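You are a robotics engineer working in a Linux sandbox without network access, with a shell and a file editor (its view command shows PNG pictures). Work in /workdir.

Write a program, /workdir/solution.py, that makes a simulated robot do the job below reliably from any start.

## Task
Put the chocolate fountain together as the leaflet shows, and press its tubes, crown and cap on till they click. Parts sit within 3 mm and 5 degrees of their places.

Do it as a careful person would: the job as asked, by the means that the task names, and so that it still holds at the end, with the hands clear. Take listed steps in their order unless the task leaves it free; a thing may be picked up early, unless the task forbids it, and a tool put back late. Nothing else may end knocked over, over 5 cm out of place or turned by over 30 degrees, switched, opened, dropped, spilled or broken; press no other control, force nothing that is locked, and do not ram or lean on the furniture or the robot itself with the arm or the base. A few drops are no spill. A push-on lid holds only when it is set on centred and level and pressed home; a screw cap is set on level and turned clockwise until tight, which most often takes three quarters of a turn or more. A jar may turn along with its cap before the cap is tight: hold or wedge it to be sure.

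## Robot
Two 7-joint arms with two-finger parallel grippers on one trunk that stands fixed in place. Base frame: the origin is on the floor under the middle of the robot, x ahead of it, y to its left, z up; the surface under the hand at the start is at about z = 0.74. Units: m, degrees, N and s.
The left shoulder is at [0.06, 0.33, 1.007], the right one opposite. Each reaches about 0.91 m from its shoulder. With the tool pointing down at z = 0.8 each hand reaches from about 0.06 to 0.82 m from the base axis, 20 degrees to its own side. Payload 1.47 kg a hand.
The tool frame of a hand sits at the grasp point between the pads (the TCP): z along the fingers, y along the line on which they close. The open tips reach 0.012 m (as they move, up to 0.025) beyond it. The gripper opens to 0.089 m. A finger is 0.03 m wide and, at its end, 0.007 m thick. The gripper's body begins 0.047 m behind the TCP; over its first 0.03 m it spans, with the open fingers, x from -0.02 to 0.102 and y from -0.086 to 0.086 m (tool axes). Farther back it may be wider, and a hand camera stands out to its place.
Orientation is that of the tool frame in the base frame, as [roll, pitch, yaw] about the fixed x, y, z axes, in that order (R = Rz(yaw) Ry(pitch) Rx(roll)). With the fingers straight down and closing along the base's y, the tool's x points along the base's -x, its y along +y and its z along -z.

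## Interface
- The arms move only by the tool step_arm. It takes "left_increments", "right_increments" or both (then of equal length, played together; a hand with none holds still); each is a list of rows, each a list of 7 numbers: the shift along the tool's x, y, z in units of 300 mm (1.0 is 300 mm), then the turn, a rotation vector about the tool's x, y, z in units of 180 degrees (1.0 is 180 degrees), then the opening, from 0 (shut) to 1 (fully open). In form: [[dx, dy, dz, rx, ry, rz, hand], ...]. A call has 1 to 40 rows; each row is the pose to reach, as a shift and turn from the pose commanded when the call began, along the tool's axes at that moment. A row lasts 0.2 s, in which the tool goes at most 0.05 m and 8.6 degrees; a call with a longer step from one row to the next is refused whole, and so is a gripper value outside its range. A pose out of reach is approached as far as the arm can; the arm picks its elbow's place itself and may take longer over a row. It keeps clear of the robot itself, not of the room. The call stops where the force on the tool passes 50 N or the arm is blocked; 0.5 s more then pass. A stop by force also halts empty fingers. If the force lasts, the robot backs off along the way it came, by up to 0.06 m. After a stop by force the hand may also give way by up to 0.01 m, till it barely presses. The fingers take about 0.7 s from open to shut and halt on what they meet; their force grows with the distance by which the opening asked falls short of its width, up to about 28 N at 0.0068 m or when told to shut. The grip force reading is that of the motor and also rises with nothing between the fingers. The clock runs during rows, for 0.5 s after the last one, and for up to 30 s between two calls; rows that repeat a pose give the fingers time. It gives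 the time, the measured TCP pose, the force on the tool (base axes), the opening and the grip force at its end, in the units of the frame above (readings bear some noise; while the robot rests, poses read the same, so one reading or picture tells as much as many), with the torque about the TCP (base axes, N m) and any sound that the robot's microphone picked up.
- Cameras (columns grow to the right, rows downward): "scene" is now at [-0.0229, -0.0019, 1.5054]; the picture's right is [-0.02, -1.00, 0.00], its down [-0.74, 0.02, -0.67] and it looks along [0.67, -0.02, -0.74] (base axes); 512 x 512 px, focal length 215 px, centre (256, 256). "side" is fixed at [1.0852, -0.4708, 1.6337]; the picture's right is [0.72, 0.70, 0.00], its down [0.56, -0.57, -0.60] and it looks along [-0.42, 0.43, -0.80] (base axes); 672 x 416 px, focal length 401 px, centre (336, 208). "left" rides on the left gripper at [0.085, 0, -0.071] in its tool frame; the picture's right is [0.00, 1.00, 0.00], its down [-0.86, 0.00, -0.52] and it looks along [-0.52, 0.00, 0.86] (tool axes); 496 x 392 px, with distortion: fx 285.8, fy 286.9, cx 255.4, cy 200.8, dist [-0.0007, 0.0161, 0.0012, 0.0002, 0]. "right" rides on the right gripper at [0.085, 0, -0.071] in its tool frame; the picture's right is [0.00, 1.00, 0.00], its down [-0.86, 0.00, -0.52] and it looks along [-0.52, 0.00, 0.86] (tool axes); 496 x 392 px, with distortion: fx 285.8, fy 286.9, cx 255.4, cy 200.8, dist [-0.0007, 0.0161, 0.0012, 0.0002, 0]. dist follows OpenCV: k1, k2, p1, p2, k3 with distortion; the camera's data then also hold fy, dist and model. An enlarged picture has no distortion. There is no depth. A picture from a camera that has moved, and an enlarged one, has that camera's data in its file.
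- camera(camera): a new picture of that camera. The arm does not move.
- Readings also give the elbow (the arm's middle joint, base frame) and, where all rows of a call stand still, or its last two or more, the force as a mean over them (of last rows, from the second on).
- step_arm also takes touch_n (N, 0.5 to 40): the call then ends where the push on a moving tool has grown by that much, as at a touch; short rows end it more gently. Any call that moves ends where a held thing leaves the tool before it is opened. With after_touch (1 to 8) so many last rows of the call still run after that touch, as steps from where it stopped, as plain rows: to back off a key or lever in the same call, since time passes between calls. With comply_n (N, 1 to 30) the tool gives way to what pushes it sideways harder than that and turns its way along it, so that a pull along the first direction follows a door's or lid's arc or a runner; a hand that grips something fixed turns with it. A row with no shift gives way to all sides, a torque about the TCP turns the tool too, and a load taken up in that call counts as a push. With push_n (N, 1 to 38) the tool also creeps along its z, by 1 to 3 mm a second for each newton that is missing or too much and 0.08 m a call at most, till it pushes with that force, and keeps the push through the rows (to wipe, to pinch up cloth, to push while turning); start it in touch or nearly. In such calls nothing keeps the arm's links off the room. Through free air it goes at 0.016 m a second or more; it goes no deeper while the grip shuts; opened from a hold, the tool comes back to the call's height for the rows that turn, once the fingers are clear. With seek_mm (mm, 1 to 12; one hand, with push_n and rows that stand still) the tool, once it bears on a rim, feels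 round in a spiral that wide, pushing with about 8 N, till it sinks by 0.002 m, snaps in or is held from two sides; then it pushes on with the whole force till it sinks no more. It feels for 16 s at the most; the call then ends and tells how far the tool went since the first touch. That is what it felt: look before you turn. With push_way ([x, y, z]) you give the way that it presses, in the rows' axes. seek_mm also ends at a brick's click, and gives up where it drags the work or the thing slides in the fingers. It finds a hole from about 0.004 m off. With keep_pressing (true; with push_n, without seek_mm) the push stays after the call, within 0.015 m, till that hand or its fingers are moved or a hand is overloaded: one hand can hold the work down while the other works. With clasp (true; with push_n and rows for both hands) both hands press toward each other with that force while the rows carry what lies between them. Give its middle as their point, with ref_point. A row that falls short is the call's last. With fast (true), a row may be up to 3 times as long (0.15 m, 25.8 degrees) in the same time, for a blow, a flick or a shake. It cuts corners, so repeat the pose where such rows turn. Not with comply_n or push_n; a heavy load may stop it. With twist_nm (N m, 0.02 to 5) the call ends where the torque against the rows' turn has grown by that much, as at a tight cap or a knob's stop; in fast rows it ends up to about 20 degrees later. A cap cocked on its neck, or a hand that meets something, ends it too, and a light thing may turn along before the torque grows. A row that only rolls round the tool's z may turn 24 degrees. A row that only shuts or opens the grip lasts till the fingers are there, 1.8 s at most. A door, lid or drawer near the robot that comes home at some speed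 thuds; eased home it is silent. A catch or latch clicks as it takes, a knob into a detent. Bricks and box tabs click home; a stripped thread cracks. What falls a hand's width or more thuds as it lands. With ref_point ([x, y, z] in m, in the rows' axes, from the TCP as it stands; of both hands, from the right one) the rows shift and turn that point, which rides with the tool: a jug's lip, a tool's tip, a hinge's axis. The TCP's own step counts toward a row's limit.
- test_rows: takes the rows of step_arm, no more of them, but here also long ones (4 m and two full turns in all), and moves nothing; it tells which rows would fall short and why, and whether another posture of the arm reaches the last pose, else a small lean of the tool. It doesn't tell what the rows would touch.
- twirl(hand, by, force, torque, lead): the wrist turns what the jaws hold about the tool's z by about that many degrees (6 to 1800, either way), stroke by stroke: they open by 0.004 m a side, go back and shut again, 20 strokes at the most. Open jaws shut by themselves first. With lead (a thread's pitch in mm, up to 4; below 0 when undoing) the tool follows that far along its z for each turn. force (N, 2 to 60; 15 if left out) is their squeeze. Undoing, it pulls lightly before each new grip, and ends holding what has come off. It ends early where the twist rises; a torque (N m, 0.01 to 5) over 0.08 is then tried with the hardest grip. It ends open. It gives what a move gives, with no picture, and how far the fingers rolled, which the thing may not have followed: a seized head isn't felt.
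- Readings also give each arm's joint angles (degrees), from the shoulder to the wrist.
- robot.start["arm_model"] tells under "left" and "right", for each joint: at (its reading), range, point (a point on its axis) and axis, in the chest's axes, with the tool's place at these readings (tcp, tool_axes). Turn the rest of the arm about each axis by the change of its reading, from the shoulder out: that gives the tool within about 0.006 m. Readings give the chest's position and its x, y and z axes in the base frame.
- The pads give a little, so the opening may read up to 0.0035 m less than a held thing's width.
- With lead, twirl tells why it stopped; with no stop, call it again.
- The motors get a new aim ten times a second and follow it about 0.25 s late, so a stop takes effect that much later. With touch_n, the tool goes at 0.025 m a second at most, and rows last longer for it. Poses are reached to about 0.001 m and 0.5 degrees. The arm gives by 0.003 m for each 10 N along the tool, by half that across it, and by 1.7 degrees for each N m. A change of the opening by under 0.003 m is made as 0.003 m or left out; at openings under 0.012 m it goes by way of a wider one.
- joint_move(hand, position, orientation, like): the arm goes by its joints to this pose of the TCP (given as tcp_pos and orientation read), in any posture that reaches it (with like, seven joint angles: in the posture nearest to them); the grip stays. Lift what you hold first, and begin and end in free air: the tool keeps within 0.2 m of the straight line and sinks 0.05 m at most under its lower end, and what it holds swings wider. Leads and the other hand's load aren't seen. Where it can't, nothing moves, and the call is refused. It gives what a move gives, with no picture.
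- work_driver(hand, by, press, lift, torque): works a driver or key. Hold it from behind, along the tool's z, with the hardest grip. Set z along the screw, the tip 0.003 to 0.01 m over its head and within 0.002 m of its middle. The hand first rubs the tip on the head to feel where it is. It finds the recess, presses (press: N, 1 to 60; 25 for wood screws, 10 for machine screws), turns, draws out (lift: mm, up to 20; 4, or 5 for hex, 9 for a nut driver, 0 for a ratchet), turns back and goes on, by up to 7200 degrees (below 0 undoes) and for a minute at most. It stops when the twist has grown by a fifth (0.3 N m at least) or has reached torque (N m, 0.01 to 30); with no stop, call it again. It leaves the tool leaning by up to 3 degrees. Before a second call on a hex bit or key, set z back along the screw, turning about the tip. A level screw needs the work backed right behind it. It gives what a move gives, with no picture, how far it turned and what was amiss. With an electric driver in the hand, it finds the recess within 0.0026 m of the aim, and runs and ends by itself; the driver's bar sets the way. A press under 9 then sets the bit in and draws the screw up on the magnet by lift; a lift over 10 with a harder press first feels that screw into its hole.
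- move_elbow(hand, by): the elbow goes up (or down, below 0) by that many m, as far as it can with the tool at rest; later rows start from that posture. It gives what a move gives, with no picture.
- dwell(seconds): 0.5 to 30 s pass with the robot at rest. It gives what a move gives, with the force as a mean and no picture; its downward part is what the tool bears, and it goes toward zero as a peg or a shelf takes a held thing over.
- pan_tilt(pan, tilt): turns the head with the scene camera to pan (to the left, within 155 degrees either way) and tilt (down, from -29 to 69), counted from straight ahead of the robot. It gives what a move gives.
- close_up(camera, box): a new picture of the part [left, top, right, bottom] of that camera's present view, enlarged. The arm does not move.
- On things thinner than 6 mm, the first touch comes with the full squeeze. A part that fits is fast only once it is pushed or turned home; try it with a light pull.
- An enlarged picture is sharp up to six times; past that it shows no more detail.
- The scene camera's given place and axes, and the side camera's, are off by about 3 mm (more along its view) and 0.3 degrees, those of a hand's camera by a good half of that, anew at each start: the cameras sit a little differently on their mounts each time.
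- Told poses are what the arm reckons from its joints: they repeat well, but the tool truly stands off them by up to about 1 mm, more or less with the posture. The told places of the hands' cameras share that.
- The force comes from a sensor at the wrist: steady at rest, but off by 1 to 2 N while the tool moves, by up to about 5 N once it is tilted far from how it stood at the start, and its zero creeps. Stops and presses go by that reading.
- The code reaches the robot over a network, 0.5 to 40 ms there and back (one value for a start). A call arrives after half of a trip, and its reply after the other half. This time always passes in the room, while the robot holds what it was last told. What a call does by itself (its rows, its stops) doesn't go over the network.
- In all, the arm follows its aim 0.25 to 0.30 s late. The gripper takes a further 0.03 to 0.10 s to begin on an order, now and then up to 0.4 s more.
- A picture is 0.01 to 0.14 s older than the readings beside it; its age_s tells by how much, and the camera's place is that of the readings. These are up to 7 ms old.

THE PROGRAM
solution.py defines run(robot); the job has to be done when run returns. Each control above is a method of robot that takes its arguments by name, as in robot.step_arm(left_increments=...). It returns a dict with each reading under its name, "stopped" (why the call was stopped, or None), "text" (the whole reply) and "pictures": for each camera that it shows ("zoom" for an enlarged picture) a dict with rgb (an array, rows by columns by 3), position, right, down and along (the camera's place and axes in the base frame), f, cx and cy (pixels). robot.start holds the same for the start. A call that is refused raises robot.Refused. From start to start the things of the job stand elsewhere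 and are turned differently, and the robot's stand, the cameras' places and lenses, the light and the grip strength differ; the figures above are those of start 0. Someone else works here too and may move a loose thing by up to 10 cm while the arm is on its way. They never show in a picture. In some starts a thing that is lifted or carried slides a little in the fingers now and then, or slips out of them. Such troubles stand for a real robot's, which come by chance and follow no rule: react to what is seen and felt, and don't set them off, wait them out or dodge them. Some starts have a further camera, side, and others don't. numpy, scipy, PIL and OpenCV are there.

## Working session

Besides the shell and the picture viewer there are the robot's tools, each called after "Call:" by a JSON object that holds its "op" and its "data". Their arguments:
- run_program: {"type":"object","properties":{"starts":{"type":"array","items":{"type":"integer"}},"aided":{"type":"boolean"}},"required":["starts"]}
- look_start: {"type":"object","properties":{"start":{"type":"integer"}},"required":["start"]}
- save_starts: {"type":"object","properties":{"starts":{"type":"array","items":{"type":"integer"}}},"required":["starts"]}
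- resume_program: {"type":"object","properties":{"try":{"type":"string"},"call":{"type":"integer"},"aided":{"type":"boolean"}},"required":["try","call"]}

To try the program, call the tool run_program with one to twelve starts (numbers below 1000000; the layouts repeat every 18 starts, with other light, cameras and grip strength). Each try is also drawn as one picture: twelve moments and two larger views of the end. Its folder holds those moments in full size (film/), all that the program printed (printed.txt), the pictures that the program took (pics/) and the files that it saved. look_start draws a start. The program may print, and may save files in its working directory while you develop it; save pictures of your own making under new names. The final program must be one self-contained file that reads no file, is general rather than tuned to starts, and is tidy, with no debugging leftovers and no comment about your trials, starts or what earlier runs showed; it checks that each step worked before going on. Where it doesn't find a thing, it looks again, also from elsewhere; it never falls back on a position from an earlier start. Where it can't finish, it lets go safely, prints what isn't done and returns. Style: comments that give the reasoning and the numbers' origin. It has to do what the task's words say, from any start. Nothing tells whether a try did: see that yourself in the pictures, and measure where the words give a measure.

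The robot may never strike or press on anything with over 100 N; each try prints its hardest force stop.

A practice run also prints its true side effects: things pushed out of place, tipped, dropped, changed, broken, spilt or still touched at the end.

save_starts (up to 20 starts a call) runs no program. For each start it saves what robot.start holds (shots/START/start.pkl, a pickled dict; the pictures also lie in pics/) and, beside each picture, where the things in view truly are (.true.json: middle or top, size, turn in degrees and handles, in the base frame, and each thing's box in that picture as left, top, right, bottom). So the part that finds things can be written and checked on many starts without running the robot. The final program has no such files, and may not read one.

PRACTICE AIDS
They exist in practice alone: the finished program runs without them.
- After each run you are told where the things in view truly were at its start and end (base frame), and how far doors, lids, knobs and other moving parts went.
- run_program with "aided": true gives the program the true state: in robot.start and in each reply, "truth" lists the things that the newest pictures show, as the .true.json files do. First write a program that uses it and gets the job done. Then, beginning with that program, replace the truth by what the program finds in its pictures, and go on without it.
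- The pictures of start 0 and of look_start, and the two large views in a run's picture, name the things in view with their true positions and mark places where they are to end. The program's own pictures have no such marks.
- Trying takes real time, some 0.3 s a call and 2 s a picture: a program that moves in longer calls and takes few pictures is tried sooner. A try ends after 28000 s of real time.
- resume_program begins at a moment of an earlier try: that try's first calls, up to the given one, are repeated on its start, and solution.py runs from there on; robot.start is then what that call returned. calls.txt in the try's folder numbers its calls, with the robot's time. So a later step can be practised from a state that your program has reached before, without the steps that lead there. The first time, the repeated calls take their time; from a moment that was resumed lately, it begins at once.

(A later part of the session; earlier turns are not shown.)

View /workdir/pics/m.png

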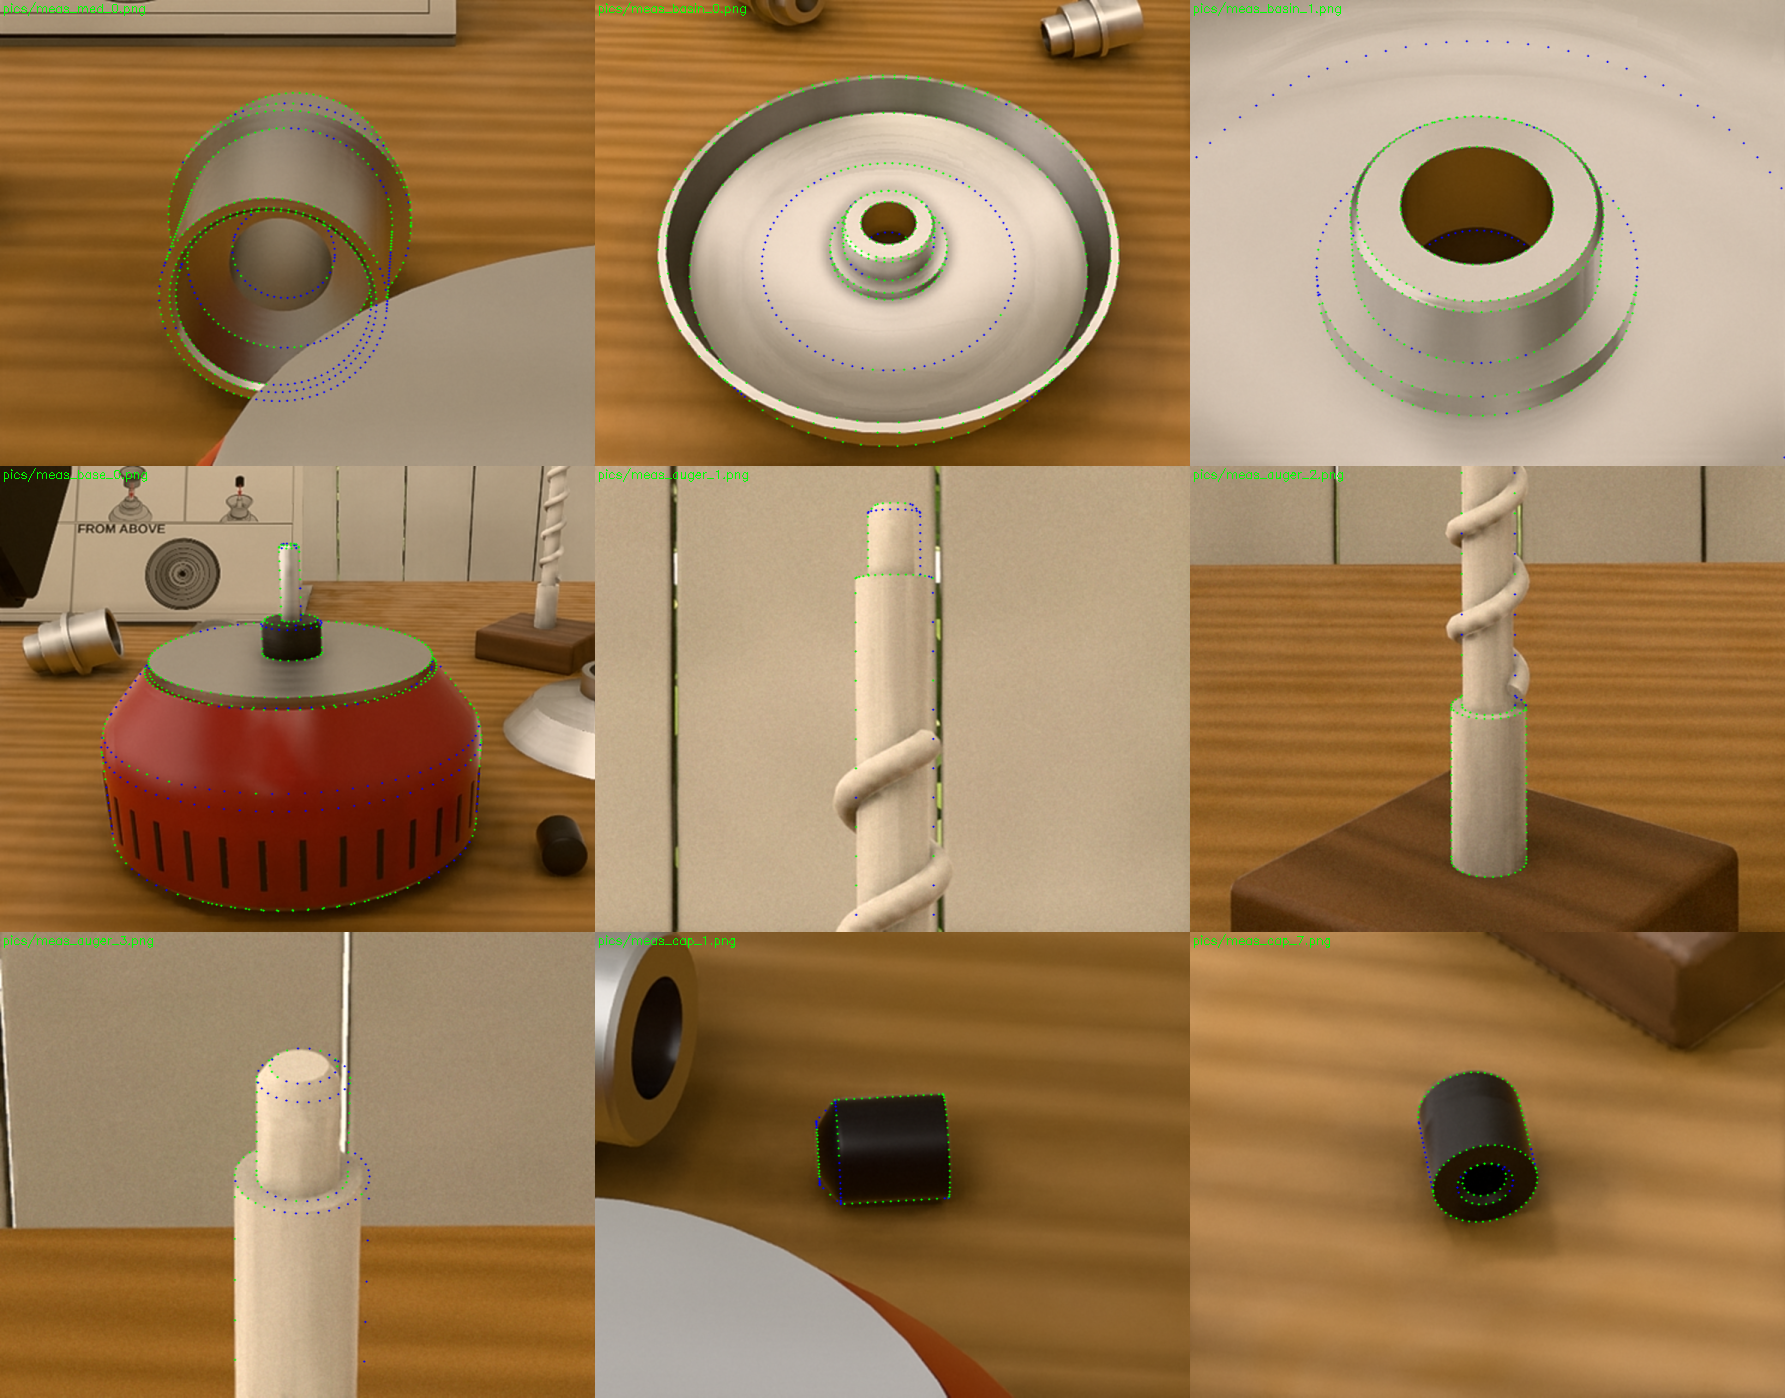

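View /workdir/pics/m2.png

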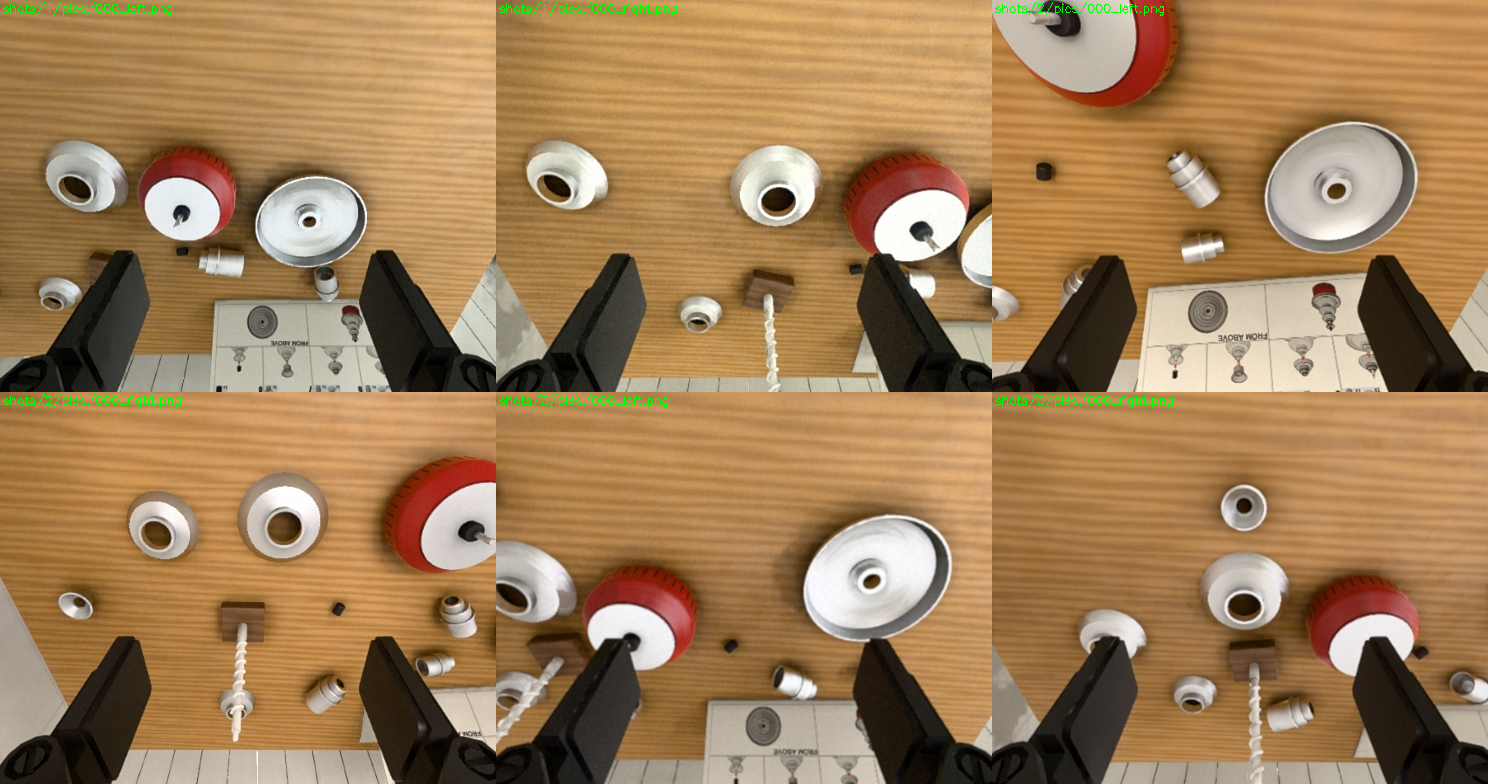

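```bash
cd /workdir && ls && cat src/00_head.py src/20_kin.py && cat dev/base0.py dev/shape0.py
```

```text
dev
meas.py
meas1.py
meas2.py
mont.py
pics
runs
shots
solution.py
src
start0
t_grid.py
t_kin.py
t_top.py
truthtab.py
import itertools

import cv2
import numpy as np
from scipy.spatial.transform import Rotation

UP = np.array([0.0, 0.0, 1.0])
HANDS = ("left", "right")


# ---------------------------------------------------------------------------------------------
# Small geometry
# ---------------------------------------------------------------------------------------------

def unit(v):
    return v / np.maximum(np.linalg.norm(v, axis=-1, keepdims=True), 1e-12)


def norm(v):
    return np.linalg.norm(v, axis=-1)


def turn(axis, degrees):
    """Rotation matrix about an axis; an array of angles gives an array of matrices."""
    return Rotation.from_rotvec(np.multiply.outer(np.radians(degrees), unit(np.array(axis, float)))).as_matrix()


def turn_by(vector):
    return Rotation.from_rotvec(vector).as_matrix()


def turn_vector(matrix):
    return Rotation.from_matrix(matrix).as_rotvec()


def angle(a, b):
    return float(np.degrees(np.arctan2(norm(np.cross(a, b)), a @ b)))


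def across(a):
    """Two unit vectors square to a and to each other."""
    u = unit(np.cross(UP if abs(a[2]) < 0.9 else [0.0, 1.0, 0.0], a))
    return u, np.cross(a, u)


def turn_onto(a, b):
    """The least rotation that takes direction a to direction b."""
    axis = np.cross(a, b)
    return turn(axis if norm(axis) > 1e-9 else across(a)[0], angle(a, b))


def heading(degrees):
    return np.stack([np.cos(np.radians(degrees)), np.sin(np.radians(degrees)), 0.0 * degrees], -1)


# ---------------------------------------------------------------------------------------------
# Arm kinematics
# ---------------------------------------------------------------------------------------------

# Modified Denavit-Hartenberg rows (twist in degrees, length, offset) from the shoulder to the TCP.
# They are the distances between the joint axes that robot.start["arm_model"] lists.
LINKS = ((0, 0, 0), (-90, 0, 0), (90, 0, 0.293), (90, 0.0525, 0), (90, 0.0775, 0.3425), (90, 0, 0),
         (-90, 0.076, 0.247))


def link_turn(index, q):
    """Rotation from one link to the next, for an array of joint angles in radians."""
    c, s, zero = np.cos(q), np.sin(q), np.zeros_like(q)
    about_z = np.stack([c, -s, zero, s, c, zero, zero, zero, zero + 1], -1).reshape(q.shape + (3, 3))
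    return turn([1, 0, 0], LINKS[index][0]) @ about_z


class Kinematics:
    """Forward and closed-form inverse kinematics of one arm; angles are in degrees, as read."""

    def __init__(self, start, hand):
        model = start["arm_model"][hand]
        self.shoulder = np.array(start["chest position"]) + model["point"][0]
        self.low, self.high = np.array(model["range"]).T
        # The left arm reads its roll joints mirrored, and both read the elbow as a bend.
        mirror = np.sign(model["axis"][0][2])
        self.sign = np.array([mirror, 1, mirror, -1, mirror, 1, mirror])
        self.zero = np.array([0, 0, 0, 180, 0, 0, 0])

    def frames(self, q):
        """Origins (n, 7, 3) and axes (n, 7, 3, 3) of the links; the last one is the tool."""
        q = np.radians(np.atleast_2d(q) - self.zero) * self.sign
        p, R = np.tile(self.shoulder, (len(q), 1)), np.tile(np.eye(3), (len(q), 1, 1))
        origins, axes = [], []
        for i, (_, length, offset) in enumerate(LINKS):
            p = p + length * R[:, :, 0]
            R = R @ link_turn(i, q[:, i])
            p = p + offset * R[:, :, 2]
            origins.append(p)
            axes.append(R)
        return np.stack(origins, 1), np.stack(axes, 1)

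    def postures(self, p, R, rolls):
        """All postures for tool poses p (n, 3), R (n, 3, 3) with the last joint at rolls (n, m).

        The last joint fixes the wrist point, whose distance from the shoulder fixes the elbow.
        The forearm then has two places and the shoulder two ways to give each of them.
        The result is (n, 4 m, 7), NaN where there is no posture within the joints' ranges.
        """
        q7 = np.radians(rolls) * self.sign[6]
        R6 = R[:, None] @ np.swapaxes(link_turn(6, q7), -1, -2)
        wrist = (p - LINKS[6][2] * R[:, :, 2])[:, None] - LINKS[6][1] * R6[..., 0] - self.shoulder
        (_, _, d3), (_, a4, _), (_, a5, d5) = LINKS[2:5]
        upper, fore = np.hypot(d3, a4), np.hypot(d5, a5)
        found = []
        with np.errstate(invalid="ignore"):
            inner = np.arccos((upper ** 2 + fore ** 2 - norm(wrist) ** 2) / (2 * upper * fore))
            q4 = inner - np.arctan2(a4, d3) - np.arctan2(a5, d5)
            # The line from shoulder to wrist: its parts along and across the forearm.
            along = d5 + a4 * np.sin(q4) - d3 * np.cos(q4)
            aside = a5 + a4 * np.cos(q4) + d3 * np.sin(q4)
            w = np.einsum("nmij,nmi->nmj", R6, wrist)
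            spread = np.arccos(along / np.hypot(w[..., 0], w[..., 1]))
            for q6 in np.arctan2(w[..., 0], w[..., 1]) + np.stack([spread, -spread]):
                q5 = np.arctan2(w[..., 2] / aside, (w[..., 0] * np.cos(q6) - w[..., 1] * np.sin(q6)) / aside)
                R3 = R6 @ np.swapaxes(link_turn(3, q4) @ link_turn(4, q5) @ link_turn(5, q6), -1, -2)
                for s in (1, -1):
                    q1 = np.arctan2(s * R3[..., 1, 2], s * R3[..., 0, 2])
                    q2 = s * np.arccos(np.clip(R3[..., 2, 2], -1, 1))
                    q3 = np.arctan2(s * R3[..., 2, 1], -s * R3[..., 2, 0])
                    found.append(np.stack([q1, q2, q3, q4, q5, q6, q7], -1))
            q = (np.degrees(np.concatenate(found, 1)) * self.sign + self.zero + 180) % 360 - 180
            q[~((q >= self.low) & (q <= self.high)).all(-1)] = np.nan
        return q
import numpy as np, cv2, pickle, time, os
from scipy.spatial.transform import Rotation as Rot
def Rof(o): return Rot.from_euler('xyz',o,degrees=True).as_matrix()
class Bot:
    def __init__(s,robot):
        s.r=robot; s.last=robot.start
        s.p={h:np.array(robot.start[h+'_tcp_pos']) for h in('left','right')}
        s.R={h:Rof(robot.start[h+'_orientation']) for h in('left','right')}
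        s.g={h:min(1,robot.start[h+'_width']/0.0888) for h in ('left','right')}
    def move(s,h,p=None,R=None,g=None,v=0.045,w=8,**kw):
        p0,R0=s.p[h],s.R[h]
        p=p0 if p is None else np.array(p,float); R=R0 if R is None else R
        g=s.g[h] if g is None else g
        d=R0.T@(p-p0); rv=Rot.from_matrix(R0.T@R).as_rotvec(degrees=True)
        n=int(max(1,np.ceil(np.linalg.norm(d)/v),np.ceil(np.linalg.norm(rv)/w)))
        rows=[[*(d*k/n/0.3),*(rv*k/n/180),g] for k in range(1,n+1)]
        r=s.r.step_arm(**{h+'_increments':[[float(x) for x in q] for q in rows]},**kw)
        s.p[h],s.R[h],s.g[h]=p,R,g; s.last=r
        return r
def save(name,pic):
    cv2.imwrite(name+'.png',pic['rgb'][...,::-1]); pickle.dump(pic,open(name+'.pkl','wb'))
def proj(pic,P):
    d=np.atleast_2d(P)-pic['position']
    x=d@pic['right']/(d@pic['along']); y=d@pic['down']/(d@pic['along'])
    return np.stack([pic['f']*x+pic['cx'],pic.get('fy',pic['f'])*y+pic['cy']],-1)
def zoom(robot,cam,P,rad,pic=None):
    pic=pic or robot.camera(camera=cam)['pictures'][cam]
    u,v=proj(pic,P)[0]; h,w=pic['rgb'].shape[:2]
    d=(np.array(P)-pic['position']); r=pic['f']*rad/(d@pic['along'])
    rx=r*w/h
    box=[max(0,int(u-rx)),max(0,int(v-r)),min(w,int(u+rx)),min(h,int(v+r))]
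    return robot.close_up(camera=cam,box=box)['pictures']['zoom']
DOWN=Rof([180,0,180])
def Ry(a): return Rot.from_euler('y',a,degrees=True).as_matrix()
def Rz(a): return Rot.from_euler('z',a,degrees=True).as_matrix()
def Rx(a): return Rot.from_euler('x',a,degrees=True).as_matrix()
ROLLS=np.arange(-170,171,5.)
def near(k,p,R,q0):
    Q=k.postures(np.array(p)[None],R[None],ROLLS[None])[0]; Q=Q[~np.isnan(Q[:,0])]
    if not len(Q): return None
    m=np.minimum(Q-k.low,k.high-Q).min(1); P,_=k.frames(Q)
    c=np.linalg.norm(Q-q0,axis=1)+10*np.maximum(0,12-m)+2000*np.maximum(0,1.05-P[:,3,2])
    return Q[np.argmin(c)]
def jm(b,h,p,R):
    k=Kinematics(b.r.start,h); q=near(k,p,R,np.array(b.last[h+'_joint angles']))
    if q is None: print('no ik',h,p); return None
    try: r=b.r.joint_move(hand=h,position=[float(x) for x in p],orientation=Rot.from_matrix(R).as_euler('xyz',degrees=True).tolist(),like=q.tolist())
    except b.r.Refused as e: print('refused',e); return None
    print('jm',h,np.round(q,1),r[h+'_joint angles'],np.round(r[h+'_tcp_pos']-np.array(p),4),r['time'],r['stopped'])
    b.last=r; b.p[h]=np.array(p,float); b.R[h]=R
    return r
CAM=np.array([0.085,0,-0.071]); AL=np.array([-0.518,0,0.855])
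class Shape:
    def __init__(self, profile):
        self.rz = np.array(profile, float) / 1000
        self.step = np.roll(self.rz, -1, 0) - self.rz
        self.normal = unit(self.step[:, ::-1] * [1, -1])
        self.real = self.rz[:, 0] + np.roll(self.rz[:, 0], -1) > 0
        self.radius, self.height = self.rz.max(0)

    def blocks(self, points, eye):
        d = eye - points
        (nr, nz), start, step = self.normal[self.real].T, self.rz[self.real], self.step[self.real]
        k0 = nr * start[:, 0] + nz * (start[:, 1] - points[:, 2:])
        k1 = -nz * d[:, 2:]
        dd, pd, pp = ((a[:, :2] * b[:, :2]).sum(1, keepdims=True) for a, b in ((d, d), (points, d), (points, points)))
        a, b, c = nr ** 2 * dd - k1 ** 2, nr ** 2 * pd - k0 * k1, nr ** 2 * pp - k0 ** 2
        hit = np.zeros(len(points), bool)
        with np.errstate(invalid="ignore", divide="ignore"):
            root = np.sqrt(np.where(np.abs(nr) < 1e-6, 0, b * b - a * c))
            for t in ((-b - root) / a, (-b + root) / a):
                r = np.sqrt(pp + 2 * pd * t + dd * t * t) - start[:, 0]
                z = points[:, 2:] + t * d[:, 2:] - start[:, 1]
                s = (r * step[:, 0] + z * step[:, 1]) / (step ** 2).sum(1)
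                hit |= ((t > 0) & (t < 1) & (s >= 0) & (s <= 1) & (np.abs(r * nr + z * nz) < 1e-5)).any(1)
        return hit

    def samples(self, eye, spacing):
        """(vertex index, fraction along the segment, phi, is_circle)"""
        rho, bearing = np.hypot(eye[0], eye[1]), np.arctan2(eye[1], eye[0])
        S=[]
        for i,(r,z) in enumerate(self.rz):
            if r>0:
                n=int(np.clip(2*np.pi*r/spacing,12,90))
                S+=[(i,0,bearing+2*np.pi*(k+.5)/n,1) for k in range(n)]
            nr,nz=self.normal[i]
            if self.real[i] and abs(nr)>1e-6:
                c=(r-nz*(eye[2]-z)/nr)/rho
                n=int(np.clip(norm(self.step[i])/spacing,0,40))
                if abs(c)<1:
                    S+=[(i,(k+.5)/n,bearing+s*np.arccos(c),0) for k in range(n) for s in (1,-1)]
        S=np.array(S); P,T,N=self.at(S)
        return S[~self.blocks(P+5e-5*N,eye)]
    def at(self,S):
        i=S[:,0].astype(int); c,s=np.cos(S[:,2]),np.sin(S[:,2]); circ=S[:,3:]>0
        f=lambda rz: np.stack([rz[:,0]*c,rz[:,0]*s,rz[:,1]],1)
        P=f(self.rz[i]+S[:,1:2]*self.step[i])
        T=np.where(circ,np.stack([-s,c,0*s],1),f(unit(self.step[i])))
        N=f(np.where(circ,unit(self.normal[i]+self.normal[i-1]),self.normal[i]))
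        return P,T,N
```

```bash
cd /workdir && cat meas.py && cat truthtab.py && python3 truthtab.py 0 && cat dev/collect.py | head -80
```

```text
exec(open('src/00_head.py').read());exec(open('dev/shape0.py').read())
import pickle,sys,glob
from scipy.optimize import least_squares
np.set_printoptions(precision=2,suppress=True,linewidth=160)
def proj(pic,P,off=0):
    d=P-pic['position']-off; z=d@pic['along']
    return np.stack([pic['f']*(d@pic['right'])/z+pic['cx']-.5,pic['f']*(d@pic['down'])/z+pic['cy']-.5],-1)
def frame(a): u,v=across(a); return np.stack([u,v,a],1)
def edges(pic,uv,n,L):
    if 'im' not in pic: pic['im']=cv2.GaussianBlur(pic['rgb'].astype(np.float32),(0,0),0.7)
    s=np.arange(-L-1,L+1.01,.5); t=n[:,::-1]*[1,-1]; prof=0
    for k in (-2,-1,0,1,2):
        m=(uv[:,None]+s[None,:,None]*n[:,None]+k*t[:,None]).astype(np.float32)
        prof=prof+cv2.remap(pic['im'],m[...,0],m[...,1],cv2.INTER_CUBIC,borderMode=cv2.BORDER_REPLICATE)/5
    g=norm(prof[:,2:]-prof[:,:-2]); s=s[1:-1]
    pk=(g[:,1:-1]>=g[:,:-2])&(g[:,1:-1]>g[:,2:])&(g[:,1:-1]>3.5)
    sc=np.where(pk,np.minimum(g[:,1:-1],25)*np.exp(-(s[1:-1]/L)**2*1.5),0)
    j=sc.argmax(1)+1; i=np.arange(len(j)); a,b,c=g[i,j-1],g[i,j],g[i,j+1]
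    d=s[j]+.5*.5*(a-c)/np.minimum(a-2*b+c,-1e-6)
    return d,(sc.max(1)>0)*np.minimum(b/15,1)
def measure(name,prof,par,fixed,groups,Ls=(14,10,7,5,4,3,2.5,2,2,2),lock=2):
    """groups: list of (files, centre, axis)"""
    keys=[k for k in par if k not in fixed]; x0=np.array([par[k] for k in keys],float)
    def shape(x): return Shape(eval(prof,{**par,**dict(zip(keys,x))}))
    V=[]
    for files,c,a in groups:
        a=unit(np.array(a,float))
        for f in files:
            V.append(dict(pic=pickle.load(open(f,'rb')),o=np.array(c)-a*shape(x0).height/2,F=frame(a),up=abs(a[2])>.99))
    x=np.concatenate([x0,np.zeros(5*len(V))]); K=len(keys)
    def pose(x,k):
        v=V[k]; d=x[K+5*k:K+5*k+5]; F=v['F']@turn_by([d[3]*.02,d[4]*.02,0]); h=shape(x0).height/2
        return v['o']+d[:3]/1000+h*(v['F'][:,2]-F[:,2]),F
    for it,L in enumerate(Ls):
        sh=shape(x[:K]); M=[]
        for k,v in enumerate(V):
            o,F=pose(x,k); pic=v['pic']; mm=norm(o-pic['position'])/pic['f']
            S=sh.samples((pic['position']-o)@F,6*mm); P,T,_=sh.at(S); uv=proj(pic,P@F.T+o); t=unit(proj(pic,(P+1e-5*T)@F.T+o)-uv); n=t[:,::-1]*[1,-1]
            if it==0:
                im=cv2.GaussianBlur(pic['rgb'].astype(np.float32),(0,0),1.5); gx,gy=cv2.Sobel(im,-1,1,0)/8,cv2.Sobel(im,-1,0,1)/8
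                xx,yy,xy=(gx*gx).sum(2),(gy*gy).sum(2),(gx*gy).sum(2); C=cv2.GaussianBlur((xx-yy)/(xx+yy+30),(0,0),2); Sn=cv2.GaussianBlur(2*xy/(xx+yy+30),(0,0),2)
                g=np.stack(np.meshgrid(np.arange(-50,51,2),np.arange(-50,51,2)),-1).reshape(-1,2); q=np.round(uv[None]+g[:,None]).astype(int); q=np.clip(q,0,[im.shape[1]-1,im.shape[0]-1])
                sc=(C[q[...,1],q[...,0]]*(n[:,0]**2-n[:,1]**2)+Sn[q[...,1],q[...,0]]*2*n[:,0]*n[:,1]).sum(1); b=g[sc.argmax()]
                x[K+5*k:K+5*k+3]+=1000*(b[0]*pic['right']+b[1]*pic['down'])*((o-pic['position'])@pic['along'])/pic['f']; uv=uv+b
            d,w=edges(pic,uv,n,L); H,W=pic['rgb'].shape[:2]; w=w*((uv>3)&(uv<[W-4,H-4])).all(1)
            M.append((S,uv+d[:,None]*n,n,w,uv))
        def res(x):
            sh=shape(x[:K]); r=[(x[:K]-x0)*(30 if it<lock else 0.3)]
            for k,v in enumerate(V):
                o,F=pose(x,k); S,e,n,w,_=M[k]; rr=((proj(v['pic'],sh.at(S)[0]@F.T+o)-e)*n).sum(1); c=L/5
                r.append(np.sqrt(w)*np.sign(rr)*c*np.sqrt(np.log1p((rr/c)**2))); d=x[K+5*k:K+5*k+5]; r.append(d*np.array([.2,.2,.2,*([20,20] if v['up'] else [.1,.1])])*(10 if it<4 else 1))
            return np.concatenate(r)
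        sol=least_squares(res,x,max_nfev=8); x=sol.x
    sd=np.sqrt(np.diag(np.linalg.inv(sol.jac.T@sol.jac)))*.4
    print(name,' '.join('%s=%.2f(%.2f)'%(k,a,b) for k,a,b in zip(keys,x,sd)))
    ims=[]
    for k,v in enumerate(V):
        o,F=pose(x,k); print('   ',x[K+5*k:K+5*k+5],'tilt %.2f'%angle(F[:,2],UP))
        im=cv2.resize(v['pic']['rgb'][...,::-1],None,fx=2,fy=2,interpolation=cv2.INTER_CUBIC); S,e,n,w,_=M[k]; uv=proj(v['pic'],shape(x[:K]).at(S)[0]@F.T+o)
        for p,ww,rr in zip(uv,w,((uv-e)*n).sum(1)): cv2.circle(im,tuple(np.round((p*2+.5)*16).astype(int)),20,(0,255,0) if ww>0 and abs(rr)<.8 else (255,0,0),-1,cv2.LINE_AA,4)
        ims.append(im[::-1,::-1]); cv2.imwrite(f'pics/meas_{name}_{k}.png',ims[-1])
def ax(az,tilt): return heading(float(az))*np.sin(np.radians(tilt))+UP*np.cos(np.radians(tilt))
import json,glob,pickle,sys
def truth(s):
    T={}
    for f in sorted(glob.glob(f'shots/{s}/pics/*.true.json')):
        for t in json.load(open(f))['things']: T[t['name']]=t
    return T
if __name__=='__main__':
  for s in map(int,sys.argv[1:]):
    T=truth(s); d=pickle.load(open(f'shots/{s}/start.pkl','rb'))
    print('==',s,d['left_tcp_pos'],d['right_tcp_pos'],d['chest position'],d['head pan, tilt'],list(d['pictures']))
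    for n in sorted(T):
        t=T[n];print('  %-18s'%n,t['centre'],t['size'],t['yaw'],t['tilt'],t['foot_top_z'],{k:v for k,v in t.items() if k not in('name','centre','size','yaw','tilt','foot_top_z','box')} or '')
== 0 [0.4404, 0.1417, 1.0521] [0.4268, -0.1798, 1.0414] [-0.0001, -0.0001, 1.007] [-1.4, 47.6] ['scene', 'right', 'left', 'side']
  auger              [0.776, -0.171, 0.873] [0.018, 0.018, 0.219] -127.0 0 [0.764, 0.983] 
  auger cap          [0.459, -0.106, 0.749] [0.018, 0.018, 0.022] 175.0 90 [0.74, 0.758] 
  crown              [0.779, -0.407, 0.756] [0.056, 0.056, 0.033] -84.0 0 [0.74, 0.773] 
  fountain base      [0.497, 0.004, 0.802] [0.16, 0.16, 0.124] 86.0 0 [0.74, 0.864] 
  fountain basin     [0.547, 0.324, 0.758] [0.2, 0.2, 0.036] 26.0 0 [0.74, 0.776] 
  large tier         [0.606, -0.182, 0.759] [0.144, 0.144, 0.038] -95.0 0 [0.74, 0.778] 
  long tower tube    [0.781, 0.412, 0.768] [0.058, 0.058, 0.084] 42.0 85 [0.736, 0.801] 
  medium tier        [0.449, -0.391, 0.757] [0.116, 0.116, 0.035] 136.0 0 [0.74, 0.775] 
  medium tower tube  [0.676, 0.068, 0.766] [0.052, 0.052, 0.072] 179.0 90 [0.74, 0.792] 
  short tower tube   [0.728, 0.183, 0.762] [0.046, 0.046, 0.062] 151.0 103 [0.727, 0.797] 
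  small tier         [0.675, -0.34, 0.756] [0.09, 0.09, 0.032] -98.0 0 [0.74, 0.772] 
import itertools

import cv2
import numpy as np
from scipy.spatial.transform import Rotation

UP = np.array([0.0, 0.0, 1.0])
HANDS = ("left", "right")


# ---------------------------------------------------------------------------------------------
# Small geometry
# ---------------------------------------------------------------------------------------------

def unit(v):
    return v / np.maximum(np.linalg.norm(v, axis=-1, keepdims=True), 1e-12)


def norm(v):
    return np.linalg.norm(v, axis=-1)


def turn(axis, degrees):
    """Rotation matrix about an axis; an array of angles gives an array of matrices."""
    return Rotation.from_rotvec(np.multiply.outer(np.radians(degrees), unit(np.array(axis, float)))).as_matrix()


def turn_by(vector):
    return Rotation.from_rotvec(vector).as_matrix()


def turn_vector(matrix):
    return Rotation.from_matrix(matrix).as_rotvec()


def angle(a, b):
    return float(np.degrees(np.arctan2(norm(np.cross(a, b)), a @ b)))


def across(a):
    """Two unit vectors square to a and to each other."""
    u = unit(np.cross(UP if abs(a[2]) < 0.9 else [0.0, 1.0, 0.0], a))
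    return u, np.cross(a, u)


def turn_onto(a, b):
    """The least rotation that takes direction a to direction b."""
    axis = np.cross(a, b)
    return turn(axis if norm(axis) > 1e-9 else across(a)[0], angle(a, b))


def heading(degrees):
    return np.stack([np.cos(np.radians(degrees)), np.sin(np.radians(degrees)), 0.0 * degrees], -1)


# ---------------------------------------------------------------------------------------------
# Arm kinematics
# ---------------------------------------------------------------------------------------------

# Modified Denavit-Hartenberg rows (twist in degrees, length, offset) from the shoulder to the TCP.
# They are the distances between the joint axes that robot.start["arm_model"] lists.
LINKS = ((0, 0, 0), (-90, 0, 0), (90, 0, 0.293), (90, 0.0525, 0), (90, 0.0775, 0.3425), (90, 0, 0),
         (-90, 0.076, 0.247))


def link_turn(index, q):
    """Rotation from one link to the next, for an array of joint angles in radians."""
    c, s, zero = np.cos(q), np.sin(q), np.zeros_like(q)
    about_z = np.stack([c, -s, zero, s, c, zero, zero, zero, zero + 1], -1).reshape(q.shape + (3, 3))
    return turn([1, 0, 0], LINKS[index][0]) @ about_z


class Kinematics:
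    """Forward and closed-form inverse kinematics of one arm; angles are in degrees, as read."""

    def __init__(self, start, hand):
        model = start["arm_model"][hand]
        self.shoulder = np.array(start["chest position"]) + model["point"][0]
        self.low, self.high = np.array(model["range"]).T
        # The left arm reads its roll joints mirrored, and both read the elbow as a bend.
```

View /workdir/start0/pics/000_scene.png

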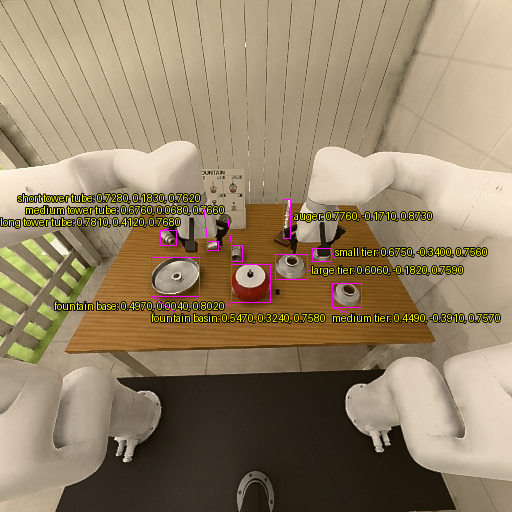

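```bash
cd /workdir && ls runs runs/004_start0 runs/008_start117 runs/008_start117/pics pics | head -150; cat mont.py; cat t_top.py
```

```text
pics:
m.png
m2.png
meas_auger_0.png
meas_auger_1.png
meas_auger_2.png
meas_auger_3.png
meas_base_0.png
meas_base_1.png
meas_base_2.png
meas_base_3.png
meas_basin_0.png
meas_basin_1.png
meas_basin_2.png
meas_basin_3.png
meas_cap_0.png
meas_cap_1.png
meas_cap_2.png
meas_cap_3.png
meas_cap_4.png
meas_cap_5.png
meas_cap_6.png
meas_cap_7.png
meas_cap_8.png
meas_cap_9.png
meas_crown_0.png
meas_crown_1.png
meas_long_0.png
meas_long_1.png
meas_ltier_0.png
meas_ltier_1.png
meas_med_0.png
meas_med_1.png
meas_mtier_0.png
meas_mtier_1.png
meas_short_0.png
meas_short_1.png
meas_stier_0.png
meas_stier_1.png

runs:
002_start0
003_start0
004_start0
006_start0
007_start108
007_start109
007_start110
007_start111
007_start112
007_start113
007_start114
007_start115
007_start116
008_start117
008_start118
008_start119
008_start120
008_start121
008_start122
008_start123
008_start124
008_start125

runs/004_start0:
auger_all.pkl
auger_all.png
auger_cap_obl.pkl
auger_cap_obl.png
auger_cap_top.pkl
auger_cap_top.png
auger_hi.pkl
auger_hi.png
auger_lo.pkl
auger_lo.png
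auger_top.pkl
auger_top.png
calls.txt
crown_obl.pkl
crown_obl.png
crown_top.pkl
crown_top.png
film
film.png
fountain_base_obl.pkl
fountain_base_obl.png
fountain_base_obl2.pkl
fountain_base_obl2.png
fountain_base_top.pkl
fountain_base_top.png
fountain_base_top2.pkl
fountain_base_top2.png
fountain_basin_obl.pkl
fountain_basin_obl.png
fountain_basin_obl2.pkl
fountain_basin_obl2.png
fountain_basin_top.pkl
fountain_basin_top.png
fountain_basin_top2.pkl
fountain_basin_top2.png
large_tier_obl.pkl
large_tier_obl.png
large_tier_top.pkl
large_tier_top.png
long_tower_tube_obl.pkl
long_tower_tube_obl.png
long_tower_tube_top.pkl
long_tower_tube_top.png
medium_tier_obl.pkl
medium_tier_obl.png
medium_tier_top.pkl
medium_tier_top.png
medium_tower_tube_obl.pkl
medium_tower_tube_obl.png
medium_tower_tube_top.pkl
medium_tower_tube_top.png
pics
printed.txt
short_tower_tube_obl.pkl
short_tower_tube_obl.png
short_tower_tube_top.pkl
short_tower_tube_top.png
small_tier_obl.pkl
small_tier_obl.png
small_tier_top.pkl
small_tier_top.png
solution.py

runs/008_start117:
calls.txt
cap.pkl
cap.png
film
film.png
pics
printed.txt
scene.pkl
scene.png
solution.py
survey.pkl

runs/008_start117/pics:
000_left.json
000_left.png
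000_right.json
000_right.png
000_scene.json
000_scene.png
000_side.json
000_side.png
import sys,cv2,numpy as np,argparse,os
a=argparse.ArgumentParser();a.add_argument('files',nargs='+');a.add_argument('-c',type=int,default=3);a.add_argument('-r',action='store_true');a.add_argument('-s',type=float,default=1);a.add_argument('-o',default='pics/m.png')
a=a.parse_args()
ims=[]
for f in a.files:
    im=cv2.imread(f)
    if im is None: continue
    if a.r: im=im[::-1,::-1].copy()
    if a.s!=1: im=cv2.resize(im,None,fx=a.s,fy=a.s,interpolation=cv2.INTER_AREA if a.s<1 else cv2.INTER_CUBIC)
    cv2.putText(im,f[-28:],(2,12),0,0.4,(0,255,0),1); ims.append(im)
H=max(i.shape[0] for i in ims);W=max(i.shape[1] for i in ims)
n=(len(ims)+a.c-1)//a.c
M=np.zeros((n*H,a.c*W,3),np.uint8)
for k,i in enumerate(ims): M[k//a.c*H:k//a.c*H+i.shape[0],k%a.c*W:k%a.c*W+i.shape[1]]=i
cv2.imwrite(a.o,M)
exec(open('dev/base0.py').read())
import glob
ims=[]
for f in sorted(glob.glob('runs/00[78]*/survey.pkl')):
    pic,tiles,T=pickle.load(open(f,'rb'))
    xs=np.arange(1.3,0.05,-.004); ys=np.arange(1.0,-1.0,-.004)
    G=np.stack([*np.meshgrid(xs,ys,indexing='ij'),np.full((len(xs),len(ys)),.74)],-1)
    uv=(proj(pic,G.reshape(-1,3))-.5).reshape(len(xs),len(ys),2).astype(np.float32)
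    im=cv2.remap(pic['rgb'],uv[...,0],uv[...,1],cv2.INTER_LINEAR); ims.append(im[...,::-1])
    l=np.log(im+4.); c=np.stack([l[...,0]-l[...,1],l[...,1]-l[...,2]],-1); w=np.median(c[100:240,130:370].reshape(-1,2),0)
    m=np.linalg.norm(c-w,axis=-1)<0.3
    cols=np.where(m[100:200].mean(0)>.4)[0]; rows=np.where(m[:,260:340].mean(1)>.5)[0]
    print(f[-14:-11],'y',ys[cols[[0,-1]]].round(3),'x',xs[rows[[0,-1]]].round(3),w.round(2),pic['f'],len(tiles),T['leaflet']['centre'] if 'leaflet' in T else None,T.get('leaflet',{}).get('yaw'),len(T))
cv2.imwrite('pics/m.png',np.vstack([np.hstack(ims[i:i+3]) for i in (0,6,9)]))
pic,tiles,T=pickle.load(open('runs/007_start112/survey.pkl','rb'))
n=tiles[0][0][2]; o=np.min([t[0][:2] for t in tiles],0); M=np.zeros((1024,2560,3),np.uint8)
for (l,t,n),p in tiles: i,j=int(round((l-o[0])/n)),int(round((t-o[1])/n)); M[j*512:j*512+512,i*512:i*512+512]=p['rgb'][...,::-1]
cv2.imwrite('pics/m2.png',M[:,300:2100])
```

```bash
cd /workdir && R=runs/004_start0; python3 mont.py -r -c 4 -s 0.8 $R/fountain_base_obl.png $R/fountain_basin_obl.png $R/fountain_basin_obl2.png $R/auger_all.png $R/long_tower_tube_obl.png $R/medium_tower_tube_obl.png $R/short_tower_tube_obl.png $R/large_tier_obl.png $R/small_tier_obl.png $R/crown_obl.png $R/auger_cap_obl.png $R/auger_lo.png
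```

```text
(no output)
```

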